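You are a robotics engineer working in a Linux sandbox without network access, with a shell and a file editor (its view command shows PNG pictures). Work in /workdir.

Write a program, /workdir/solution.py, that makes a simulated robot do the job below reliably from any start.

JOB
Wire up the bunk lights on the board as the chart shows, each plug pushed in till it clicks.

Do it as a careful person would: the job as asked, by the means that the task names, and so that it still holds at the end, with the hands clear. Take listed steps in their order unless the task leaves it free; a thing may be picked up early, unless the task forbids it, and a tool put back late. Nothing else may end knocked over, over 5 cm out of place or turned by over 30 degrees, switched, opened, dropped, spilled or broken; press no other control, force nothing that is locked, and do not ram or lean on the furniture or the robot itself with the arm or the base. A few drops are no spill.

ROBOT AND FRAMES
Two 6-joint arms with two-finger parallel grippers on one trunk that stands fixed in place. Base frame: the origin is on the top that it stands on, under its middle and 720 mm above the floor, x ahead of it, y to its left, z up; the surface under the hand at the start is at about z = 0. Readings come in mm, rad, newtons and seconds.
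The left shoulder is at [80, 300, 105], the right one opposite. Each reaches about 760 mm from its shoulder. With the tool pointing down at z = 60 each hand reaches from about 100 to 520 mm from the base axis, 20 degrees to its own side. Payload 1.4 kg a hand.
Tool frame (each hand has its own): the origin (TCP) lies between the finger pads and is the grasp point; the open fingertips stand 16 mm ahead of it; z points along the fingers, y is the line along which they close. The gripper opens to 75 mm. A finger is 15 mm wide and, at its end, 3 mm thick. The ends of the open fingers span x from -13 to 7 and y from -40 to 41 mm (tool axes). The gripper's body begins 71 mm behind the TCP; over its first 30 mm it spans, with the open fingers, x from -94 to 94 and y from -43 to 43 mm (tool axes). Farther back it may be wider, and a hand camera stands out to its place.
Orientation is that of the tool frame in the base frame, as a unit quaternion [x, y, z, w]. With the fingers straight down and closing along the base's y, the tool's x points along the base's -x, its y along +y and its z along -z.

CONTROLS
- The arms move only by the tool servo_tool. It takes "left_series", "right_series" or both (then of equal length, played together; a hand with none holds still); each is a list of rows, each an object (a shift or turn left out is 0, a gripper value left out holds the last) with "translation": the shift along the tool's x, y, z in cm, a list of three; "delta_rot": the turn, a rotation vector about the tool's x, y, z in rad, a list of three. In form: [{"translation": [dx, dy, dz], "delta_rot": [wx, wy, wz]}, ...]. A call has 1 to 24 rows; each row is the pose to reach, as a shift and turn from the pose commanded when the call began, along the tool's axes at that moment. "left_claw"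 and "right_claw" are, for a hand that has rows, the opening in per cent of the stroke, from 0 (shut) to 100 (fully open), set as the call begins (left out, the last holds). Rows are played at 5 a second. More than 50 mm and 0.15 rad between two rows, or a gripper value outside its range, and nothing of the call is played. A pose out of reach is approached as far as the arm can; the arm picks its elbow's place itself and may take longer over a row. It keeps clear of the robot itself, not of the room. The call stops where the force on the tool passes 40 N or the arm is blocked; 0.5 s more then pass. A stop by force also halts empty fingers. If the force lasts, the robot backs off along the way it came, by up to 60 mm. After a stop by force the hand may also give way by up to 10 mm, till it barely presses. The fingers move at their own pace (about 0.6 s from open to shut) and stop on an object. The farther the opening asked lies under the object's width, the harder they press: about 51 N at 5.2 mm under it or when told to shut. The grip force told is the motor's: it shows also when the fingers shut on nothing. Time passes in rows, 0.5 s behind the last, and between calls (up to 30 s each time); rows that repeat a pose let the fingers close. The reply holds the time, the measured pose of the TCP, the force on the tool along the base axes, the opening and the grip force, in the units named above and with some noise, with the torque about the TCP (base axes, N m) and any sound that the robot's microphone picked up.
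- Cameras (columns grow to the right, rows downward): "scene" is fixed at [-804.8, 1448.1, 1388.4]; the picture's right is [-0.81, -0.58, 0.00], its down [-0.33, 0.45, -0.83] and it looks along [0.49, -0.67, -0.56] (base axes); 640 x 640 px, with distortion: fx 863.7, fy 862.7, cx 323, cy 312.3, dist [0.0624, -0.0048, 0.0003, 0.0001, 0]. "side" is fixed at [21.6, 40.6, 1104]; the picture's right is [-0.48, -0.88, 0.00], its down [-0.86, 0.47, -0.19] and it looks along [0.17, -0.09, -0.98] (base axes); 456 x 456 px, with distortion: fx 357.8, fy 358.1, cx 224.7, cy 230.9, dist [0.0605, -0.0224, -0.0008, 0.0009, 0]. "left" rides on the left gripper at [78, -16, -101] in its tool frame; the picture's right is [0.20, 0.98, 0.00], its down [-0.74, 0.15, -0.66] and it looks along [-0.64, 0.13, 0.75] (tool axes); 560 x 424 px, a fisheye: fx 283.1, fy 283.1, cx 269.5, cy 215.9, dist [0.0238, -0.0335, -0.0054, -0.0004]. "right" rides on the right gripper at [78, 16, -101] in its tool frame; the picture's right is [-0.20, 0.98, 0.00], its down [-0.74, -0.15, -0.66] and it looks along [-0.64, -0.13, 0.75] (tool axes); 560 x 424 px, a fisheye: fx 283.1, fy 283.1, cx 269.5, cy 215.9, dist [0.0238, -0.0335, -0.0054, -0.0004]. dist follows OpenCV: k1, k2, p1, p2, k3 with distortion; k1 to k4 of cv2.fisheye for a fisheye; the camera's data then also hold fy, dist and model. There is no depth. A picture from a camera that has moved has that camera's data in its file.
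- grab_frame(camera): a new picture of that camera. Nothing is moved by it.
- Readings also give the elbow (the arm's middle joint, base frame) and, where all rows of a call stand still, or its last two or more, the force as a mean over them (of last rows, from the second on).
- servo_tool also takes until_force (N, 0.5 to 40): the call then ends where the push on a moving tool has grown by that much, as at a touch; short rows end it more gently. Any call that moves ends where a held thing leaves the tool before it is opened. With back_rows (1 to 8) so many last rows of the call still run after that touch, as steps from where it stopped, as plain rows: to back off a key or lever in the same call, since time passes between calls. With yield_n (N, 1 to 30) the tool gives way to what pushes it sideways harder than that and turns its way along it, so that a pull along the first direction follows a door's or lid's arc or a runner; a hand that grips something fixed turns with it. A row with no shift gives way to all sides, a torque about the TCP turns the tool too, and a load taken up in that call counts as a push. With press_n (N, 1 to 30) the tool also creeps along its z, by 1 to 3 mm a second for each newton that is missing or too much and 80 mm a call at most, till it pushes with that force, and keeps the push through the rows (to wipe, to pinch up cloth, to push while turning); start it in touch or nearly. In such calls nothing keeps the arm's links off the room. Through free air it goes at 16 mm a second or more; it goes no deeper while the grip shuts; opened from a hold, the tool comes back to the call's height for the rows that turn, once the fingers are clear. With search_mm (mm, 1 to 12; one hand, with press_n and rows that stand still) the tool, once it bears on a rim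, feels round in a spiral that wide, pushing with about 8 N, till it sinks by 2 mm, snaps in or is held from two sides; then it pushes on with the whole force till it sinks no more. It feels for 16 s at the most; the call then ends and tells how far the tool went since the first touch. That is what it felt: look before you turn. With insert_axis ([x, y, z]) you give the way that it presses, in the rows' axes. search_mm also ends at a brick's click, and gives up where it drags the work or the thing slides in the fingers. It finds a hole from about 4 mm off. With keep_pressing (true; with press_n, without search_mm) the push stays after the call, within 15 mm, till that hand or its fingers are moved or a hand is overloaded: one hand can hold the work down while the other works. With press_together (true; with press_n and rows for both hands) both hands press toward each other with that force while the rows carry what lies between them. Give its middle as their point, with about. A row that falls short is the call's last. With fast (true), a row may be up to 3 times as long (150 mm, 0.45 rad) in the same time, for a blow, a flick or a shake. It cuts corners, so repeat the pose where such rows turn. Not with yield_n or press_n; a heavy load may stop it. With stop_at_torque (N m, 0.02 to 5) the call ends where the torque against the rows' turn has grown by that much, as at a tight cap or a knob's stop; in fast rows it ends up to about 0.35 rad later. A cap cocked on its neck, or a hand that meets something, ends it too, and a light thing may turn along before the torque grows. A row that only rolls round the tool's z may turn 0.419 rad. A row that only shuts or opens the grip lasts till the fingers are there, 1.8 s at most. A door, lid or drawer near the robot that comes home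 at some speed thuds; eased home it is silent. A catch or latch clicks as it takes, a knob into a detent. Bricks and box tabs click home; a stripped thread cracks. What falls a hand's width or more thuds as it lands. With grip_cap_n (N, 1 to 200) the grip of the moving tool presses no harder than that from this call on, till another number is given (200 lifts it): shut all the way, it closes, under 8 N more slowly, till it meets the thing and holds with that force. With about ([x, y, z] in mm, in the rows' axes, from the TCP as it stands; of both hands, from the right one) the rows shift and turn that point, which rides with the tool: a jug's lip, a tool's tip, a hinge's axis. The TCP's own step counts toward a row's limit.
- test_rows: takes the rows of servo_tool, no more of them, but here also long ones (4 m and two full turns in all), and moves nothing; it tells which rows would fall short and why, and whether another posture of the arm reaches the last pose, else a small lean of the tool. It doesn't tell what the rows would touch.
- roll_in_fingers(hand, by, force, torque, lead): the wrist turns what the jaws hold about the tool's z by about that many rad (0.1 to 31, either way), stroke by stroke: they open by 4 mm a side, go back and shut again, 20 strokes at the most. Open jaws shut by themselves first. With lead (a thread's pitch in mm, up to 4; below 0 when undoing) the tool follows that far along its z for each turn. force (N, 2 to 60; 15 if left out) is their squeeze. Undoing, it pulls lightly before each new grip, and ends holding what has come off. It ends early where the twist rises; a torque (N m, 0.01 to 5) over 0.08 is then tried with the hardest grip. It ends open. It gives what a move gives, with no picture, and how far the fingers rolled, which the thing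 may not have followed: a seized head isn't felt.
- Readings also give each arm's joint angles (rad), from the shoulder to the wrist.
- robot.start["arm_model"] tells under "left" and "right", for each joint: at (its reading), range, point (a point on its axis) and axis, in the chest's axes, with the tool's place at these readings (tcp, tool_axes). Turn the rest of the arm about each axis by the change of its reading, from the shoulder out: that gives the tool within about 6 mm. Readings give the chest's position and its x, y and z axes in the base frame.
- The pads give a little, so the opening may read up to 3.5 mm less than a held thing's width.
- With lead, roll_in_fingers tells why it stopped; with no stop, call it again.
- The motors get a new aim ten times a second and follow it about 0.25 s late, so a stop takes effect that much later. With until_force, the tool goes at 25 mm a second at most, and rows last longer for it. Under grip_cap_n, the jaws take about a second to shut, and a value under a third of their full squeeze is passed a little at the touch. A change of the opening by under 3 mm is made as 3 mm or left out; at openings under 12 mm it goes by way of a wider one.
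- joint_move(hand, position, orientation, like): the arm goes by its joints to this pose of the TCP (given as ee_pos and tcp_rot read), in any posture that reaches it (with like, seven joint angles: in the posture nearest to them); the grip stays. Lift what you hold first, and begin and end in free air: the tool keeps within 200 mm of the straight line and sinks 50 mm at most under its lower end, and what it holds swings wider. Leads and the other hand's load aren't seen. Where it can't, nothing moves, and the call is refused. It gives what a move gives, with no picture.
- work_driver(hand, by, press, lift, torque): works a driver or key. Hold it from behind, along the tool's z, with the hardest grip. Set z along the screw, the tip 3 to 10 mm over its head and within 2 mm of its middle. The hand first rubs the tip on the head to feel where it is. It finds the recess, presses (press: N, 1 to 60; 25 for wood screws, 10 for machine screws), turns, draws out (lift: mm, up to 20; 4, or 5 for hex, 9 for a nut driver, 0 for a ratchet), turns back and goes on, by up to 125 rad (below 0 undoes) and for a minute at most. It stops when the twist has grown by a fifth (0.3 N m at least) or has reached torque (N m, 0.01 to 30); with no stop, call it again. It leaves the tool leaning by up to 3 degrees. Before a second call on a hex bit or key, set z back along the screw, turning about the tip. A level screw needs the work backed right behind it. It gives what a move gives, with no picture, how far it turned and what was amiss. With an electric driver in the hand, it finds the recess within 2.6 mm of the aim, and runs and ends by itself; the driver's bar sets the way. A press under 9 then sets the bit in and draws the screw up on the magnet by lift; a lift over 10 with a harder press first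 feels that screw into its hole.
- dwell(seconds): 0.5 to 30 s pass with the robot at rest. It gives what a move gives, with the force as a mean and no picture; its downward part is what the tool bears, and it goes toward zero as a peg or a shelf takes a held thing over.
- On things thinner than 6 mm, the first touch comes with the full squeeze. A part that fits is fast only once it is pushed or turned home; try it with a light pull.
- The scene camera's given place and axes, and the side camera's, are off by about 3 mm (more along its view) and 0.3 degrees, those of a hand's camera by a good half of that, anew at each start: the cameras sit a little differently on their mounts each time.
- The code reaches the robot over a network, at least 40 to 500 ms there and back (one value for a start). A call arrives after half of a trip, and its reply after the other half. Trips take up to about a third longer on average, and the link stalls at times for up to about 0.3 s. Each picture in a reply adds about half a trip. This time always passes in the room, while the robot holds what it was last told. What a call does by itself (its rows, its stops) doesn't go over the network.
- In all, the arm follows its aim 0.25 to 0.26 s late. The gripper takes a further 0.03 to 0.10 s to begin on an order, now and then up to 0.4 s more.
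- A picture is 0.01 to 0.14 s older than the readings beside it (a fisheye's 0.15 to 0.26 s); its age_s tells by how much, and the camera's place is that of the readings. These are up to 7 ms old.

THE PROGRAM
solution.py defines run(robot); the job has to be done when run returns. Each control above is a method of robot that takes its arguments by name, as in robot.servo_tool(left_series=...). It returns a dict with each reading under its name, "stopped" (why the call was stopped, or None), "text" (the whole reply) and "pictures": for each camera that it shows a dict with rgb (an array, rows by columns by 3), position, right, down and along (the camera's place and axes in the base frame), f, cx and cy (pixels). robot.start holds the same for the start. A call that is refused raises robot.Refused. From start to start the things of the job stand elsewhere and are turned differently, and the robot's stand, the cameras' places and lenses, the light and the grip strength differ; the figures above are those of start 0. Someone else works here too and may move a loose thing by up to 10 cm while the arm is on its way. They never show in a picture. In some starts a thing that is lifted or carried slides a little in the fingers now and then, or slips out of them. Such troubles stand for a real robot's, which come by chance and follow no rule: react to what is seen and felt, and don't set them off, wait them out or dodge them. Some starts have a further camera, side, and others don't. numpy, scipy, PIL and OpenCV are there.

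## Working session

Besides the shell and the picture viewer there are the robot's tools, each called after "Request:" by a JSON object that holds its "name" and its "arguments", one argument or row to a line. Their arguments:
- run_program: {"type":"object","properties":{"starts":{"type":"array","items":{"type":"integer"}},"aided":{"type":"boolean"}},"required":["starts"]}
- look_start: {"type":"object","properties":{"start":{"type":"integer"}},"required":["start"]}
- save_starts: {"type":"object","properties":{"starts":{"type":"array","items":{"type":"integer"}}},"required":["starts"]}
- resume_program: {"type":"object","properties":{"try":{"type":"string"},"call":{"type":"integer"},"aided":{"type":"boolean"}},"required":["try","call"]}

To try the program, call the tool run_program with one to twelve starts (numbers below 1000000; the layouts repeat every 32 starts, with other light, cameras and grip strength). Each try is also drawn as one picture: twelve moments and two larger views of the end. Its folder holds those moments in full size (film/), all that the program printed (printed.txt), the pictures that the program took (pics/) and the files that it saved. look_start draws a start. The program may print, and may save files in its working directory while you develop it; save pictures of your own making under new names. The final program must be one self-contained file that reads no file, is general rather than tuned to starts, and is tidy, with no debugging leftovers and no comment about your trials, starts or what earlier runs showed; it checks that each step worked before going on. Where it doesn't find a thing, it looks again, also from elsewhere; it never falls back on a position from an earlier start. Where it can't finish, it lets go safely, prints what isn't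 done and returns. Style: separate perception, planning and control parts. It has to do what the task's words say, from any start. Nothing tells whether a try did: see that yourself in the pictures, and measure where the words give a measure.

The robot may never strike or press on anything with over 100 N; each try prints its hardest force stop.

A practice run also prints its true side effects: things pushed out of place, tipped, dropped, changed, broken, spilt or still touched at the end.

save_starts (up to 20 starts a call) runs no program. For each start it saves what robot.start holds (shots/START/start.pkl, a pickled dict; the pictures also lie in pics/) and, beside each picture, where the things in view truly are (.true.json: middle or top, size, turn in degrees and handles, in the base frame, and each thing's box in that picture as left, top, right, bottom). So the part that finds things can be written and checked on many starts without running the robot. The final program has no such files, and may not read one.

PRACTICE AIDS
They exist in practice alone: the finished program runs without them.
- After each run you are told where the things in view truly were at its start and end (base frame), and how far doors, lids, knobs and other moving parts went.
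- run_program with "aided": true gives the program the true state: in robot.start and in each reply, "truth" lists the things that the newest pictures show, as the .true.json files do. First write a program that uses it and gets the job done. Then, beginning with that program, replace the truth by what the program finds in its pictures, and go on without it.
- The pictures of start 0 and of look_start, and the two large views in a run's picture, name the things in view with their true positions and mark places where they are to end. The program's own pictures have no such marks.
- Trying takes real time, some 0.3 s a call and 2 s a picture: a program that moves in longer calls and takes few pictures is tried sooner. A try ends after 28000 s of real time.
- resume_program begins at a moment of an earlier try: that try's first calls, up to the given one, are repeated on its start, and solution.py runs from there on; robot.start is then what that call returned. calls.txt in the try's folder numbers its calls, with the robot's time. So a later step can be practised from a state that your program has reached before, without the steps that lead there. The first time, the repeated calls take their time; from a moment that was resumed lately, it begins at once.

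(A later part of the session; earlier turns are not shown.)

View /workdir/v/m.png

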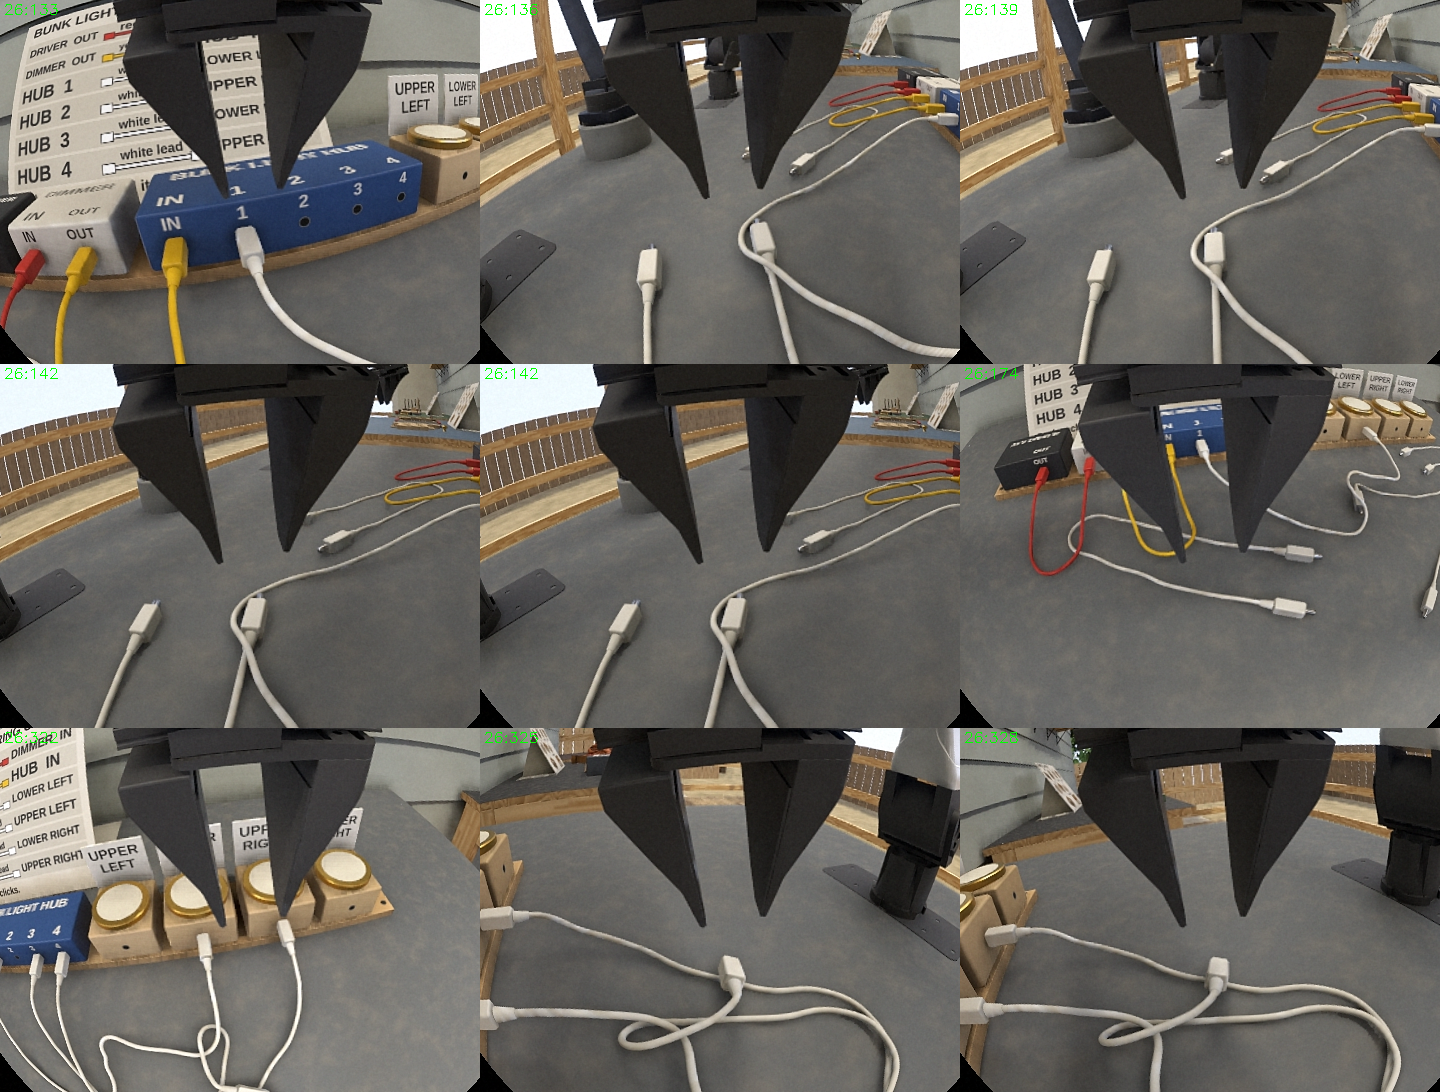

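```bash
cd /workdir && wc -l src/*.py && cat mk.sh xdev.py && cat src/a_geom.py src/b_kin.py src/c_view.py
```

```text
   155 src/a_geom.py
   139 src/b_kin.py
   116 src/c_view.py
   237 src/d_board.py
   201 src/e_plugs.py
   209 src/f_bench.py
   351 src/g_plan.py
   142 src/h_arm.py
   207 src/i_hand.py
   240 src/j_job.py
  1997 total
#!/bin/bash
# development build: sources + logging; extra lines of python as arguments
cd /workdir; cat src/*.py xdev.py > solution.py; for l in "$@"; do echo "$l" >> solution.py; done; python3 -m py_compile solution.py
import pickle,time,os,traceback,zlib
np.set_printoptions(precision=1,suppress=True,linewidth=200)
T0=time.time();REPLAY=None;STOP_AFTER=99;NOTES=[];QUIET=True
class Rec:
    """logs every call to log.pkl (a stream of pickles), and replays an earlier log up to a call"""
    def __init__(s,robot):
        s.r=robot;s.start=robot.start;s.Refused=robot.Refused;s.n=0;s.old=None;s.out=open('log.pkl','wb');s.t=0
        if REPLAY:
            s.old=open('/workdir/runs/%s/log.pkl'%REPLAY[0],'rb');s.start=s.next_old()['rep']
        s.save(dict(name='start',args={},rep=s.start))
    def next_old(s):
        while True:
            l=pickle.load(s.old)
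            if 'rep' in l:return l
    def save(s,l): pickle.dump(l,s.out);s.out.flush()
    def __getattr__(s,name):
        def f(**k):
            s.n+=1
            if s.old and s.n<=REPLAY[1]:
                l=s.next_old();assert l['name']==name,(s.n,name);rep=l['rep']
            else: rep=getattr(s.r,name)(**k)
            s.save(dict(name=name,args=k,rep=rep));s.t=rep.get('t',s.t)
            return rep
        return f
def note(A,*a):
    if not isinstance(A.robot,Rec): return
    line='#%d t%.0f %s w%.1f '%(A.robot.n,A.robot.t,A.side[0],A.opening)+' '.join(str(x) for x in a)
    NOTES.append(line)
    with open('notes.txt','a') as f:f.write(line+'\n')
def keep(A,kind,*a):
    if isinstance(A.robot,Rec): A.robot.save(dict(name='keep',kind=kind,call=A.robot.n,data=[(x.p,x.R) if isinstance(x,Pose) else x for x in a]))
def run(robot):
    robot=Rec(robot)
    try: Wiring(robot).run()
    except Exception: print(traceback.format_exc()[-1200:])
    print('calls',robot.n,'t',robot.t,'real',round(time.time()-T0),'cpu',round(time.process_time()))
"""Wire up the bunk lights: plug each lead into the sockets that the chart names.

Lengths are in mm. The working frame is the robot's base frame, pinned to the board: x ahead,
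y to the left, z up from the bench. The file has four parts: geometry, perception, planning
and control.
"""
import itertools
from dataclasses import dataclass, field

import cv2
import numpy as np
from scipy import ndimage
from scipy.spatial import cKDTree
from scipy.spatial.transform import Rotation

# ======================================================================================
# Geometry
# ======================================================================================

UP = np.array([0.0, 0.0, 1.0])
AHEAD = np.array([1.0, 0.0, 0.0])
POSTS = np.array([[60.0, 300.0, 56.0], [60.0, -300.0, 56.0], [0.0, 0.0, 55.0]])  # both arms' feet and the mast: x, y, radius
PLATES = [((14.0, y - 112, 0.0), (106.0, y + 112, 50.0)) for y in POSTS[:2, 1]]  # what the arms keep clear of around their feet


def unit(v):
    v = np.asarray(v, float)
    return v / (np.linalg.norm(v, axis=-1, keepdims=True) + 1e-12)


def turn(rotvec):
    return Rotation.from_rotvec(rotvec).as_matrix()


def rotvec(matrix):
    return Rotation.from_matrix(matrix).as_rotvec()


def wrap(degrees):
    return (degrees + 180.0) % 360.0 - 180.0


def direction(heading):
    return np.array([np.cos(np.radians(heading)), np.sin(np.radians(heading)), 0.0])


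def bearing(v):
    return float(np.degrees(np.arctan2(v[1], v[0])))


@dataclass
class Pose:
    """A frame: its origin p and its axes, the columns of R."""
    p: np.ndarray
    R: np.ndarray

    def __matmul__(self, other):
        return Pose(self.p + self.R @ other.p, self.R @ other.R)

    def inverse(self):
        return Pose(-self.R.T @ self.p, self.R.T)

    def outward(self, points):
        return np.asarray(points, float) @ self.R.T + self.p

    def inward(self, points):
        return (np.asarray(points, float) - self.p) @ self.R

    def nudged(self, step):
        """Shifted by step[:3] and turned about its origin by step[3:], both in outer axes."""
        return Pose(self.p + step[:3], turn(step[3:]) @ self.R)

    def step_to(self, other):
        return np.concatenate([other.p - self.p, rotvec(other.R @ self.R.T)])


def tool_pose(position, heading, tilt):
    """Fingers down, camera behind; the fingertips lean towards the heading by tilt degrees."""
    lean = Rotation.from_euler("ZY", [heading, -tilt], degrees=True).as_matrix()
    return Pose(np.array(position, float), lean @ np.diag([-1.0, 1.0, -1.0]))


def heading_and_tilt(pose):
    heading = bearing(np.cross(pose.R[:, 1], UP))
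    return heading, float(np.degrees(np.arctan2(pose.R[:, 2] @ direction(heading), -pose.R[2, 2])))


class Lens:
    """Projection of one camera, between its own frame and pixels."""

    def __init__(self, picture):
        self.focal = np.array([picture["f"], picture.get("fy", picture["f"])])
        self.centre = np.array([picture["cx"], picture["cy"]])
        self.k = np.zeros(5)
        dist = picture.get("dist", [])
        self.k[:len(dist)] = dist
        self.fisheye = picture.get("model") == "fisheye"

    def _bend(self, angle):
        a2, k = angle * angle, self.k
        return angle * (1 + a2 * (k[0] + a2 * (k[1] + a2 * (k[2] + a2 * k[3]))))

    def project(self, points):
        flat, depth, k = points[..., :2], points[..., 2:], self.k
        if self.fisheye:
            radius = np.linalg.norm(flat, axis=-1, keepdims=True) + 1e-9
            angle = np.arctan2(radius, depth)
            bent = self._bend(np.minimum(angle, 1.3)) + np.maximum(angle - 1.3, 0)
            return flat * bent / radius * self.focal + self.centre
        xy = flat / np.maximum(depth, 1e-3)
        r2 = np.minimum((xy * xy).sum(-1, keepdims=True), 2.0)
        return xy * (1 + r2 * (k[0] + r2 * (k[1] + r2 * k[4]))) * self.focal + self.centre

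    def rays(self, pixels):
        xy = (np.asarray(pixels, float) - self.centre) / self.focal
        radius = np.linalg.norm(xy, axis=-1, keepdims=True) + 1e-9
        if self.fisheye:
            table = np.linspace(0, 1.3, 400)
            angle = np.interp(radius, self._bend(table), table)
        else:
            table = np.linspace(0, 1.4, 400)
            bent = table * (1 + table ** 2 * (self.k[0] + table ** 2 * self.k[1]))
            angle = np.arctan(np.interp(radius, bent, table))
        return np.concatenate([xy / radius * np.sin(angle), np.cos(angle)], -1)


def sample(image, pixels, outside=0.0):
    """Bilinear look-up at an array of pixels of any shape."""
    flat = np.clip(pixels.reshape(-1, 2), -100, 10000).astype(np.float32)
    width = 1024
    padded = np.full((len(flat) // width + 1, width, 2), -10, np.float32)
    padded.reshape(-1, 2)[:len(flat)] = flat
    values = cv2.remap(image, padded, None, cv2.INTER_LINEAR, borderValue=(outside,) * 4)
    return values.reshape((-1,) + image.shape[2:])[:len(flat)].reshape(pixels.shape[:-1] + image.shape[2:])


def ramp(value, low, high):
    return np.clip((value - low) / (high - low), 0.0, 1.0)


def distance_to_line(points, start, end):
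    along = np.clip((points - start) @ (end - start) / ((end - start) @ (end - start) + 1e-9), 0, 1)
    return np.linalg.norm(points - start - along[..., None] * (end - start), axis=-1)


def distance_to_boxes(points, boxes):
    """From each point to the nearest of the boxes (low corner, high corner); negative inside one."""
    low, high = np.array(boxes, float).transpose(1, 0, 2)
    beyond = np.maximum(low - points[:, None], points[:, None] - high)
    return (np.linalg.norm(np.maximum(beyond, 0), axis=2) + np.minimum(beyond.max(2), 0)).min(1)


def vertex(left, peak, right):
    """Where the parabola through three evenly spaced values has its top."""
    return 0.5 * (left - right) / np.minimum(left - 2 * peak + right, -1e-9)


class Kinematics:
    """Forward and inverse kinematics of one arm as its motors see it."""

    JOINTS = [0, 1, 3, 4, 5, 6]

    def __init__(self, model, chest):
        self.home = np.array(model["at"])[self.JOINTS]
        self.limits = np.array(model["range"])[self.JOINTS]
        self.points = np.array(model["point"])[self.JOINTS] + chest
        self.axes = unit(np.array(model["axis"])[self.JOINTS])
        axes = Rotation.from_matrix(np.array(model["tool_axes"]).T).as_matrix()
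        self.tool = Pose(np.array(model["tcp"]) + chest, axes)
        self.foot = self.points[0] * (1, 1, 0)
        radial = unit(np.cross(self.axes[1], UP))
        crossing = np.linalg.lstsq(np.stack([self.axes[4], -self.axes[5]], 1), self.points[5] - self.points[4], rcond=None)[0]
        wrist = self.points[4] + crossing[0] * self.axes[4]
        chain = np.array([[(p - self.foot) @ radial, p[2]] for p in (*self.points[1:4], wrist)])
        self.shoulder = chain[0]
        self.links = np.linalg.norm(np.diff(chain, axis=0), axis=1)
        self.wrist = self.tool.inward(wrist)
        self.signs = np.sign([self.axes[0][2], 1, 1, 1, self.axes[4] @ radial, self.axes[5] @ self.tool.R[:, 2]])
        self.home_angles = self._angles(self.tool)

    def _angles(self, pose):
        wrist = pose.p + pose.R @ self.wrist - self.foot
        yaw = np.arctan2(wrist[1], wrist[0])
        radial, lateral = np.array([np.cos(yaw), np.sin(yaw), 0]), np.array([-np.sin(yaw), np.cos(yaw), 0])
        fingers = pose.R[:, 2]
        last = unit([fingers @ radial, fingers[2]])
        span = np.array([wrist @ radial, wrist[2]]) - self.links[2] * last - self.shoulder
        upper, fore = self.links[:2]
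        bend = (span @ span - upper ** 2 - fore ** 2) / (2 * upper * fore)
        elbow = np.arccos(np.clip(bend, -1, 1))
        shoulder = np.arctan2(*span) - np.arctan2(fore * np.sin(elbow), upper + fore * np.cos(elbow))
        pitch = (np.arctan2(*last) - shoulder - elbow + np.pi) % (2 * np.pi) - np.pi
        across = last[0] * UP - last[1] * radial
        return np.array([yaw, shoulder, elbow, pitch, np.arcsin(np.clip(fingers @ lateral, -1, 1)),
                         np.arctan2(across @ pose.R[:, 1], -across @ pose.R[:, 0])])

    def joints(self, pose):
        return self.home + self.signs * (self._angles(pose) - self.home_angles)

    def margin(self, joints):
        """Radians left to the nearest joint limit; a nearly straight elbow counts as one."""
        bend = self.home_angles[2] + joints[2] - self.home[2]
        return min((joints - self.limits[:, 0]).min(), (self.limits[:, 1] - joints).min(), bend - 0.3)

    def chain(self, joints):
        """The tool's pose, and a point on each joint's axis."""
        frame, points = Pose(np.zeros(3), np.eye(3)), []
        for point, spin in zip(self.points, turn(self.axes * (joints - self.home)[:, None])):
            points.append(frame.outward(point))
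            frame = frame @ Pose(point - spin @ point, spin)
        return frame @ self.tool, np.array(points)

    def slopes(self, joints, point):
        """How a point that rides with the tool (tool frame) moves with each joint, in mm per radian."""
        place = self.chain(joints)[0].outward(point)
        return np.stack([self.chain(joints + step)[0].outward(point) - place for step in 1e-4 * np.eye(6)], 1) / 1e-4


class Calibration:
    """Where an arm's hand truly is, learned from its camera's sightings of the board.

    The unknowns are the pose of the arm's foot (6), the joints' zeros (6), the camera's seat
    on the hand (6) and how far the three pitch joints sag under the arm's weight (3).
    """

    PRIOR = np.array([20, 20, 15, 0.05, 0.05, 0.03] + [0.03, 0.04, 0.04, 0.08, 0.03, 0.03]
                     + [1.7] * 3 + [0.003] * 3 + [0.01] * 3)
    PLAY = np.diag([0.5] * 3 + [0.002] * 3) ** 2

    def __init__(self, kinematics, seat):
        self.kinematics, self.nominal_seat = kinematics, seat
        self.values = np.zeros(len(self.PRIOR))
        self.covariance = np.diag(self.PRIOR ** 2)
        self.sightings = []

    def _foot(self, values):
        foot = Pose(self.kinematics.foot, np.eye(3))
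        return foot.nudged(values[:6]) @ foot.inverse()

    def _slack(self, joints, values):
        tool, points = self.kinematics.chain(joints)
        radial = unit((points[3] - points[0]) * (1, 1, 0))
        hand = tool.outward([-44, 0, -110])
        levers = np.array([hand + points[3] - 2 * points[1], hand + points[3] - 2 * points[2], hand - points[3]]) @ radial
        return values[6:12] + np.r_[0, values[18:] * levers / (600, 600, 150), 0, 0]

    def seat(self, values=None):
        return self.nominal_seat.nudged((self.values if values is None else values)[12:18])

    def tool(self, joints, values=None):
        values = self.values if values is None else values
        return self._foot(values) @ self.kinematics.chain(joints + self._slack(joints, values))[0]

    def camera(self, joints, values=None):
        return self.tool(joints, values) @ self.seat(values)

    def balls(self, joints):
        """Balls (x, y, z, radius) that enclose the arm up to the hand's body, and those that enclose the hand."""
        tool = self.tool(joints)
        points = self._foot(self.values).outward(self.kinematics.chain(joints + self._slack(joints, self.values))[1])
        corners = [points[0] * (1, 1, 0), *points[1:4], tool.outward([-44, 0, -150])]
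        arm = np.concatenate([np.linspace(a, b, 8) for a, b in zip(corners, corners[1:])])
        hand = tool.outward([[-44, 0, -110], [-44, 0, -75], [-15, 35, -40], [-15, -35, -40], [0, 0, -10], [45, 0, -110]])
        return np.c_[arm, np.full(len(arm), 50.0)], np.c_[hand, np.full(len(hand), 60.0)]

    def joints_for(self, pose):
        """The joint readings at which the tool truly has this pose."""
        true = self.kinematics.joints(self._foot(self.values).inverse() @ pose)
        return true - self._slack(true - self.values[6:12], self.values)

    def _slopes(self, joints):
        base = self.camera(joints)
        steps = np.diag(self.PRIOR * 1e-3)
        return np.stack([base.step_to(self.camera(joints, self.values + s)) / s.sum() for s in steps], 1)

    def spread(self, joints):
        """Covariance of the camera's predicted pose."""
        slopes = self._slopes(joints)
        return slopes @ self.covariance @ slopes.T + self.PLAY

    def learn(self, joints, camera, information):
        weight = np.linalg.inv(np.linalg.inv(information + 1e-6 * np.eye(6)) + self.PLAY)
        self.sightings.append([joints, camera, weight, self._slopes(joints)])
        for _ in range(3):
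            normal, pull = np.diag(self.PRIOR ** -2.0), -self.values / self.PRIOR ** 2
            for sighting in self.sightings:
                if len(self.sightings) <= 8:
                    sighting[3] = self._slopes(sighting[0])
                seen_at, seen, weight, slopes = sighting
                error = self.camera(seen_at).step_to(seen)
                trust = slopes.T @ weight / (1 + error @ weight @ error / 30)
                normal, pull = normal + trust @ slopes, pull + trust @ error
            self.covariance = np.linalg.inv(normal)
            self.values = self.values + self.covariance @ pull


# ======================================================================================
# Perception: pictures
# ======================================================================================

# The gripper's outline in the left hand's picture, shut and open; the right one is its mirror image.
GRIPPER_SHUT = [[(267, 170), (272, 170), (272, 345), (187, 315), (189, 287), (250, 210)],
                [(273, 170), (289, 208), (341, 291), (350, 350), (270, 335), (269, 172)]]
GRIPPER_OPEN = [[(189, 157), (195, 158), (166, 345), (110, 355), (72, 282), (158, 197)],
                [(347, 184), (368, 212), (426, 293), (443, 344), (324, 335), (337, 190)]]
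GRIPPER_BODY = [(135, 305), (350, 320), (445, 340), (400, 424), (100, 424), (105, 345)]
FISHEYE_RIM = 288.0
GAMMA = 2.2
LOOK_OPENING = 26.0


def camera_pose(picture):
    axes = np.stack([picture["right"], picture["down"], picture["along"]], 1)
    return Pose(np.array(picture["position"], float), Rotation.from_matrix(axes).as_matrix())


class View:
    """A picture with its camera's pose; its colours are scaled so that the bench is (1, 1, 1)."""

    def __init__(self, picture, pose=None, hand=None, opening=75.0, balls=()):
        self.pose = pose or camera_pose(picture)
        self.lens = Lens(picture)
        self.hand = hand
        raw = np.asarray(picture["rgb"], np.float32)[..., :3]
        self.pixels = np.stack(np.meshgrid(np.arange(raw.shape[1]), np.arange(raw.shape[0])), -1)
        self.in_lens = np.ones(raw.shape[:2], np.float32)
        if self.lens.fisheye:
            self.in_lens[np.linalg.norm(self.pixels - self.lens.centre, axis=-1) > FISHEYE_RIM] = 0
        self.clear = self.in_lens * (1 - self._balls(balls))
        if hand:
            self.clear *= 1 - self._gripper(opening)
        self.inner = cv2.erode(self.clear, np.ones((15, 15)), borderValue=0)
        self.colour = raw / self._bench_colour(raw)

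    def _gripper(self, opening):
        mask = np.zeros(self.in_lens.shape, np.uint8)
        share = opening / 75.0
        fingers = (1 - share) * np.array(GRIPPER_SHUT) + share * np.array(GRIPPER_OPEN)
        for outline in (*fingers, np.array(GRIPPER_BODY, float)):
            if self.hand == "right":
                outline = outline * (-1, 1) + (2 * self.lens.centre[0], 0)
            cv2.fillPoly(mask, [np.round(outline).astype(np.int32)], 1)
        return cv2.dilate(mask, cv2.getStructuringElement(cv2.MORPH_ELLIPSE, (15, 15))).astype(np.float32)

    def _balls(self, balls):
        """Marks what hides behind balls given as x, y, z and radius."""
        rays = self.rays(self.pixels[::4, ::4] + 1.5)
        hidden = np.zeros(rays.shape[:2], np.float32)
        for ball in balls:
            sight = ball[:3] - self.pose.p
            if sight @ sight > ball[3] ** 2:
                hidden[rays @ sight > np.sqrt(sight @ sight - ball[3] ** 2)] = 1
        return cv2.resize(hidden, self.in_lens.shape[::-1], interpolation=cv2.INTER_NEAREST)

    def _bench_colour(self, raw):
        spots = self.on_level(self.pixels[::4, ::4], 0.0)
        clear = self.clear[::4, ::4] > 0
        bench = clear & (spots[..., 0] > 0) & (spots[..., 0] < 420) & (np.abs(spots[..., 1]) < 600)
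        colours = raw[::4, ::4][bench if bench.sum() > 200 else clear]
        grey = np.ptp(colours, axis=1) < 0.25 * colours.max(1)
        return np.maximum(np.median(colours[grey] if grey.sum() > 50 else colours, 0), 10).astype(np.float32)

    def project(self, points, pose=None):
        return self.lens.project((pose or self.pose).inward(points))

    def rays(self, pixels, pose=None):
        return self.lens.rays(pixels) @ (pose or self.pose).R.T

    def on_level(self, pixels, height):
        """Where the rays through these pixels meet a level plane; far away if they miss it."""
        rays = self.rays(pixels)
        return self.pose.p + rays * (height - self.pose.p[2]) / np.minimum(rays[..., 2:], -1e-3)

    def pixel_slopes(self, points, pose):
        """How the pixels of fixed points move with each of the six parts of Pose.nudged."""
        base = self.project(points, pose)
        steps = np.diag([0.05] * 3 + [2e-4] * 3)
        return np.stack([(self.project(points, pose.nudged(s)) - base) / s.sum() for s in steps], -1)


def grain(view, pose, points):
    """The size in mm of a pixel on the bench at these points, for a camera like the view's at a pose."""
    sight = points - pose.p
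    distance = np.linalg.norm(sight, axis=-1)
    return distance / view.lens.focal[0] / np.sqrt(np.maximum(-sight[..., 2] / distance, 0.05))


def sight_quality(view, pose, points):
    """From 0 to 1: how well a camera like the view's shows these points of the bench from a pose."""
    return ramp(-grain(view, pose, points), -2.2, -1.3) * sample(view.inner, view.project(points, pose))


def locate_edges(view, pixels, normals, search, contrast):
    """Looks along each normal for a step in the given colour direction: its offset, and its rise (0 if none)."""
    if not len(pixels):
        return np.zeros(0), np.zeros(0)
    offsets = np.arange(-search - 2, search + 2.01, 0.5)
    along = normals[:, ::-1] * (1, -1)
    grid = (pixels[:, None, None] + offsets[None, :, None, None] * normals[:, None, None]
            + np.arange(-2, 3)[None, None, :, None] * along[:, None, None])
    profile = sample(view.colour, grid).mean(2)
    level = profile.mean(1, keepdims=True) + 0.05
    profile = level * (profile / level) ** GAMMA / GAMMA
    slope = ndimage.gaussian_filter1d(profile, 1.6, axis=1, order=1)[:, 3:-3] * 2
    response = np.einsum("nkc,nc->nk", slope, contrast)
    rows, best = np.arange(len(pixels)), response[:, 1:-1].argmax(1) + 1
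    left, peak, right = response[rows, best - 1], response[rows, best], response[rows, best + 1]
    good = (peak >= left) & (peak >= right) & (peak > 0.7 * np.linalg.norm(slope[rows, best], axis=1))
    good &= sample(view.clear, grid).min((1, 2)) > 0.9
    return offsets[3:-3][best] + 0.5 * np.clip(vertex(left, peak, right), -1, 1), peak * good
```

```bash
cd /workdir && cat src/d_board.py
```

```text
# ======================================================================================
# Perception: the board
# ======================================================================================
# Board frame: x = 0 on the faces with the sockets, y = 0 in the middle of the hub, z = 0 on the bench.

PALETTE = {
    "bench": (1.0, 1.0, 1.0), "beyond": (1.3, 1.3, 1.3), "wood": (1.5, 1.1, 0.65), "beech": (1.55, 1.25, 0.9),
    "blue": (0.35, 0.6, 1.15), "black": (0.35, 0.33, 0.33), "white": (1.6, 1.55, 1.5),
    "brass": (1.3, 0.9, 0.2), "glass": (1.9, 1.9, 1.8), "card": (1.5, 1.5, 1.5),
}
MATERIALS = list(PALETTE)
COLOURS = np.array([PALETTE[m] for m in MATERIALS], np.float32)

LAMPS = {"UPPER LEFT": -156.0, "LOWER LEFT": -238.0, "UPPER RIGHT": -320.0, "LOWER RIGHT": -402.0}
GLASS_X, GLASS_Z, GLASS_RADIUS = 35.3, 65.6, 25.4
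# Boxes: material, low corner, high corner, radius of the edges.
BLOCKS = [("wood", (-1.5, -467.4, 2.65), (88.0, 348.6, 13.65), 0.0),
          ("black", (0.0, 220.0, 13.35), (74.4, 329.5, 58.2), 3.56),
          ("white", (0.0, 115.4, 14.7), (74.0, 204.3, 55.3), 3.56),
          ("blue", (0.0, -100.8, 13.35), (75.2, 100.8, 55.35), 3.56),
          *(("beech", (0.0, y - 34.05, 13.65), (75.0, y + 34.05, 54.5), 1.0) for y in LAMPS.values())]
CARDS = [("card", (72.0, y - 36, 12.0), (74.0, y + 36, 108.0), 0.0) for y in LAMPS.values()]
# Sockets: y, and the material around them.
SOCKETS = {"DRIVER OUT": (250.25, "black"), "DIMMER IN": (182.0, "white"), "DIMMER OUT": (137.8, "white"),
           "HUB IN": (77.5, "blue"), "HUB 1": (35.4, "blue"), "HUB 2": (-2.7, "blue"), "HUB 3": (-40.8, "blue"),
           "HUB 4": (-78.9, "blue"), **{name: (y, "beech") for name, y in LAMPS.items()}}
SOCKET_HEIGHT = 33.55
BOARD_ENDS = (BLOCKS[0][1][1], BLOCKS[0][2][1])


def mouth(socket):
    return np.array([0.0, SOCKETS[socket][0], SOCKET_HEIGHT])


def cast(origin, rays):
    """Range, material number and face axis of what each ray meets first (board frame)."""
    rays = np.where(np.abs(rays) < 1e-9, 1e-9, rays)
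    reach = np.where(rays[:, 2] < -0.02, -origin[2] / rays[:, 2], 5000.0)
    material = np.where((origin + reach[:, None] * rays)[:, 0] < 85, 0, 1)
    axis = np.full(len(rays), 2)
    for name, low, high, _ in BLOCKS + CARDS:
        a, b = (np.array(low) - origin) / rays, (np.array(high) - origin) / rays
        near, far = np.minimum(a, b), np.maximum(a, b).min(1)
        entry = near.max(1)
        hit = (entry < far) & (entry > 0) & (entry < reach)
        reach[hit], material[hit], axis[hit] = entry[hit], MATERIALS.index(name), near[hit].argmax(1)
    for name, wider, lower in (("brass", 6, 4), ("brass", 5, 0.1), ("glass", 0, 0)):
        entry = (GLASS_Z - lower - origin[2]) / rays[:, 2]
        spot = origin + entry[:, None] * rays
        aside = np.abs(spot[:, 1, None] - list(LAMPS.values())).min(1)
        hit = (np.hypot(spot[:, 0] - GLASS_X, aside) < GLASS_RADIUS + wider) & (entry > 0) & (entry < reach)
        reach[hit], material[hit], axis[hit] = entry[hit], MATERIALS.index(name), 2
    return reach, material, axis


def coarse_features(colour):
    red, blue = colour[..., 0], colour[..., 2]
    warmth = (red - blue) / (red + blue + 0.3)
    return np.stack([ramp(warmth, 0.06, 0.18), ramp(-warmth, 0.1, 0.3),
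                     0.7 * ramp(-colour.max(-1), -0.7, -0.5)], -1).astype(np.float32)


def find_board(views):
    """The board's frame, from the place where its colours best match all the pictures, and how well they do."""
    origins = [np.array([8.0, y, 200.0]) for y in np.arange(BOARD_ENDS[0] - 20, BOARD_ENDS[1] + 20, 8.0)]
    tops = [cast(origin, -UP[None]) for origin in origins]
    points = np.array([origin - top[0] * UP for origin, top in zip(origins, tops)])
    drawn = coarse_features(COLOURS)[[top[1][0] for top in tops]]
    drawn = drawn - drawn.mean(0)
    places = np.array([(x, y, 0.0) for x in np.arange(380, 520, 4) for y in np.arange(-420, 420, 4)])
    score = np.zeros(len(places))
    for view in views:
        seen = cv2.GaussianBlur(coarse_features(view.colour) * view.clear[..., None], (0, 0), 10 if view.hand else 1.5)
        score += (sample(seen, view.project(places[:, None] + points)) * drawn).sum((1, 2)) * (0.3 if view.hand else 1)
    return Pose(places[score.argmax()], np.eye(3)), score.max() / (drawn ** 2).sum()


def align_coarsely(view, pose, spread):
    """Pulls the camera's pose (board frame) until the board's drawn colours cover the seen ones."""
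    shrink = 4

    def small(image):
        return cv2.resize(image, None, fx=1 / shrink, fy=1 / shrink, interpolation=cv2.INTER_AREA)

    seen, clear = small(coarse_features(cv2.GaussianBlur(view.colour, (0, 0), 1.0))), small(view.clear)
    pixels = small(view.pixels.astype(np.float32))
    start, stiffness = pose, np.linalg.inv(spread)
    for blur in np.repeat((6, 4, 2.5, 1.5, 1.0), 2):
        rays = view.rays(pixels, pose).reshape(-1, 3)
        reach, material, _ = cast(pose.p, rays)
        points = (pose.p + reach[:, None] * rays).reshape(*clear.shape, 3)
        drawn = coarse_features(COLOURS)[material].reshape(seen.shape)
        beside = (points[..., 1] > BOARD_ENDS[0] - 35) & (points[..., 1] < BOARD_ENDS[1] + 35)
        known = (clear * (beside & (points[..., 0] > -50) & (points[..., 0] < 200))).astype(np.float32)
        if known.sum() < 100:
            break
        cover = cv2.GaussianBlur(known, (0, 0), blur)[..., None] + 1e-3
        a, b = (cv2.GaussianBlur(image * known[..., None], (0, 0), blur) / cover for image in (seen, drawn))
        use = known > 0.9
        slope = np.stack(np.gradient((a + b) / 2, axis=(1, 0)), -1)[use] / shrink
        jacobian = (slope @ view.pixel_slopes(points[use], pose)).reshape(-1, 6)
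        error = (a - b)[use].ravel()
        weight = 3.0 / blur ** 2 / (1 + (error / 0.3) ** 2)
        pose = pose.nudged(np.linalg.solve(jacobian.T * weight @ jacobian + stiffness,
                                           -jacobian.T @ (weight * error) - stiffness @ start.step_to(pose)))
    return pose


def box_edges(low, high, radius, eye, counts):
    """Points along a rounded box's edges as they appear from eye, and the edges' directions."""
    box, points, tangents = np.array([low, high], float), [], []
    for along, i, j in itertools.product(range(3), (0, 1), (0, 1)):
        a, b = (along + 1) % 3, (along + 2) % 3
        line = np.zeros((counts[along], 3))
        line[:, along] = np.linspace(box[0, along] + 3.5, box[1, along] - 3.5, counts[along])
        line[:, a], line[:, b] = box[i, a], box[j, b]
        face_a, face_b, tangent = np.eye(3)[a] * (2 * i - 1), np.eye(3)[b] * (2 * j - 1), np.eye(3)[along]
        sight = line - eye
        outward = unit(np.cross(sight, tangent))
        outward *= np.sign(outward @ (face_a + face_b))[:, None]
        outward[(sight @ face_a < 0) & (sight @ face_b < 0)] = unit(face_a + face_b)
        points.append(line + radius * (outward - face_a - face_b))
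        tangents.append(np.tile(tangent, (len(line), 1)))
    return np.concatenate(points), np.concatenate(tangents)


def board_edges(eye):
    counts = {"wood": (16, 120, 2), "blue": (16, 36, 10)}
    parts = [box_edges(low, high, radius, eye, counts.get(name, (16, 16, 10))) for name, low, high, radius in BLOCKS]
    ring = np.array([direction(heading) for heading in range(0, 360, 15)])
    parts += [(GLASS_RADIUS * ring + (GLASS_X, y, GLASS_Z), np.cross(UP, ring)) for y in LAMPS.values()]
    return [np.concatenate(part) for part in zip(*parts)]


def measure_edges(view, pose, search):
    """Board edge points that the picture shows: the points, their picture normals, found pixels and weights.

    Last comes the number of points that it ought to show.
    """
    points, tangents = board_edges(pose.p)
    pixels = view.project(points, pose)
    along = unit(view.project(points + tangents, pose) - pixels)
    normal = along[:, ::-1] * (1, -1)
    reach, material, axis = np.stack([cast(pose.p, view.rays(pixels + s * normal, pose)) for s in (-2.5, 2.5, -5, 5)], 1)
    material = material.astype(int)
    distance = np.linalg.norm(points - pose.p, axis=1)
    contrast = COLOURS[material[1]] - COLOURS[material[0]]
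    crease = (material[0] == material[1]) & (material[0] > MATERIALS.index("wood"))
    crease &= (np.abs(axis[0] - axis[1]) == 2) & (np.abs(tangents[:, 1]) == 1)
    contrast[crease] = (COLOURS[material[0]] * 0.15 * (axis[1] - axis[0])[:, None])[crease]
    use = (np.linalg.norm(contrast, axis=1) > 0.2) & (np.abs(reach[:2].min(0) - distance) < 6 + distance * 0.03)
    use &= (material[:2] == material[2:]).all(0)
    for faint in (("beyond", "white"), ("wood", "beech"), ("beech", "brass"), ("bench", "beyond"),
                  ("bench", "white"), ("glass", "card")):
        use &= (np.sort(material[:2].T, 1) != sorted(MATERIALS.index(m) for m in faint)).any(1)
    index = np.flatnonzero(use & (sample(view.inner, pixels) > 0.5))
    shift, rise = locate_edges(view, pixels[index], normal[index], search, unit(contrast[index]))
    strength = rise / np.linalg.norm(contrast[index], axis=1)
    good = (strength > 0.08) & (strength < 1.2)
    index, shift = index[good], shift[good]
    return points[index], normal[index], pixels[index] + shift[:, None] * normal[index], np.where(crease[index], 0.3, 1.0), len(good)


def measure_holes(view, pose, search):
    """The open sockets that the picture shows near where they are expected: name -> pixel."""
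    found, pitch = {}, 0.25
    span = np.arange(-6 - search, 6 + search + 0.01, pitch)
    plane = np.stack(np.broadcast_arrays(0.0, span[None], span[:, None]), -1)
    inner = np.arange(-6, 6.01, pitch)
    radius = np.hypot(inner[None], inner[:, None])
    for socket, (_, material) in SOCKETS.items():
        sight = mouth(socket) - pose.p
        size = np.linalg.norm(sight) / view.lens.focal[0]
        if size / max(unit(sight)[0], 1e-3) > 3.2:
            continue
        pixels = view.project(mouth(socket) + plane, pose)
        if sample(view.clear, pixels[np.linalg.norm(plane, axis=-1) < 5]).min() < 0.9:
            continue
        channel = 2 if material == "blue" else 1
        patch = sample(view.colour, pixels)[..., channel].copy()
        pattern = np.where(radius < 3.0, 0.2, np.where(radius < 3.8, 0.8, PALETTE[material][channel])).astype(np.float32)
        pattern = cv2.GaussianBlur(pattern, (0, 0), 0.8 * size / pitch, borderType=cv2.BORDER_REPLICATE)
        score = cv2.matchTemplate(patch, pattern, cv2.TM_CCOEFF_NORMED)
        row, col = np.unravel_index(score.argmax(), score.shape)
        if score[row, col] < (0.6 if material == "black" else 0.85) or min(row, col) == 0 or max(row, col) == len(score) - 1:
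            continue
        place = col + vertex(*score[row, col - 1:col + 2]), row + vertex(*score[row - 1:row + 2, col])
        found[socket] = view.project(mouth(socket) + np.r_[0, np.array(place) * pitch - search], pose)
    return found


@dataclass
class BoardFit:
    """A camera's pose in the board frame, how well the picture fixes it, and the open sockets seen."""
    pose: Pose
    information: np.ndarray
    support: int  # the edge points that agree with it
    in_view: int  # those that ought to
    holes: dict

    @property
    def sound(self):
        return self.support >= max(40, 0.3 * self.in_view)


def align_finely(view, pose, expected, spread, searches):
    """Fits the camera's pose (board frame) to the board's edges and holes, starting from pose."""
    stiffness = np.linalg.inv(spread)
    for search in searches:
        points, normals, pixels, weights, in_view = measure_edges(view, pose, search)
        holes = measure_holes(view, pose, 0.75 * search)
        for socket, pixel in holes.items():
            points, pixels = np.vstack([points, [mouth(socket)] * 2]), np.vstack([pixels, pixel, pixel])
            normals, weights = np.vstack([normals, np.eye(2)]), np.append(weights, [25.0, 25.0])
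        if len(points) < 12:
            return BoardFit(expected, np.zeros((6, 6)), 0, in_view, {})
        for _ in range(4):
            error = ((view.project(points, pose) - pixels) * normals).sum(1)
            jacobian = np.einsum("ni,nij->nj", normals, view.pixel_slopes(points, pose))
            weight = 0.5 * weights / (1 + (error / (0.3 * search)) ** 2) ** 2
            information = jacobian.T * weight @ jacobian
            pose = pose.nudged(np.linalg.solve(information + stiffness,
                                               -jacobian.T @ (weight * error) - stiffness @ expected.step_to(pose)))
    return BoardFit(pose, information, int((np.abs(error) < 0.8).sum()), in_view, holes)


def fit_board(view, expected, spread):
    """Fits the camera's pose (board frame) near where it is expected, and farther off if that leaves much unexplained."""
    fit = align_finely(view, expected, expected, 4 * spread, (3, 2))
    if fit.support < 0.45 * fit.in_view or np.trace(spread[3:, 3:]) > 0.015 ** 2:
        spread = spread + np.diag([3.0] * 3 + [0.012] * 3) ** 2
        other = align_finely(view, align_coarsely(view, expected, spread), expected, 4 * spread, (5, 3, 2, 2))
        if other.support > 1.1 * fit.support:
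            return other
    return fit
```

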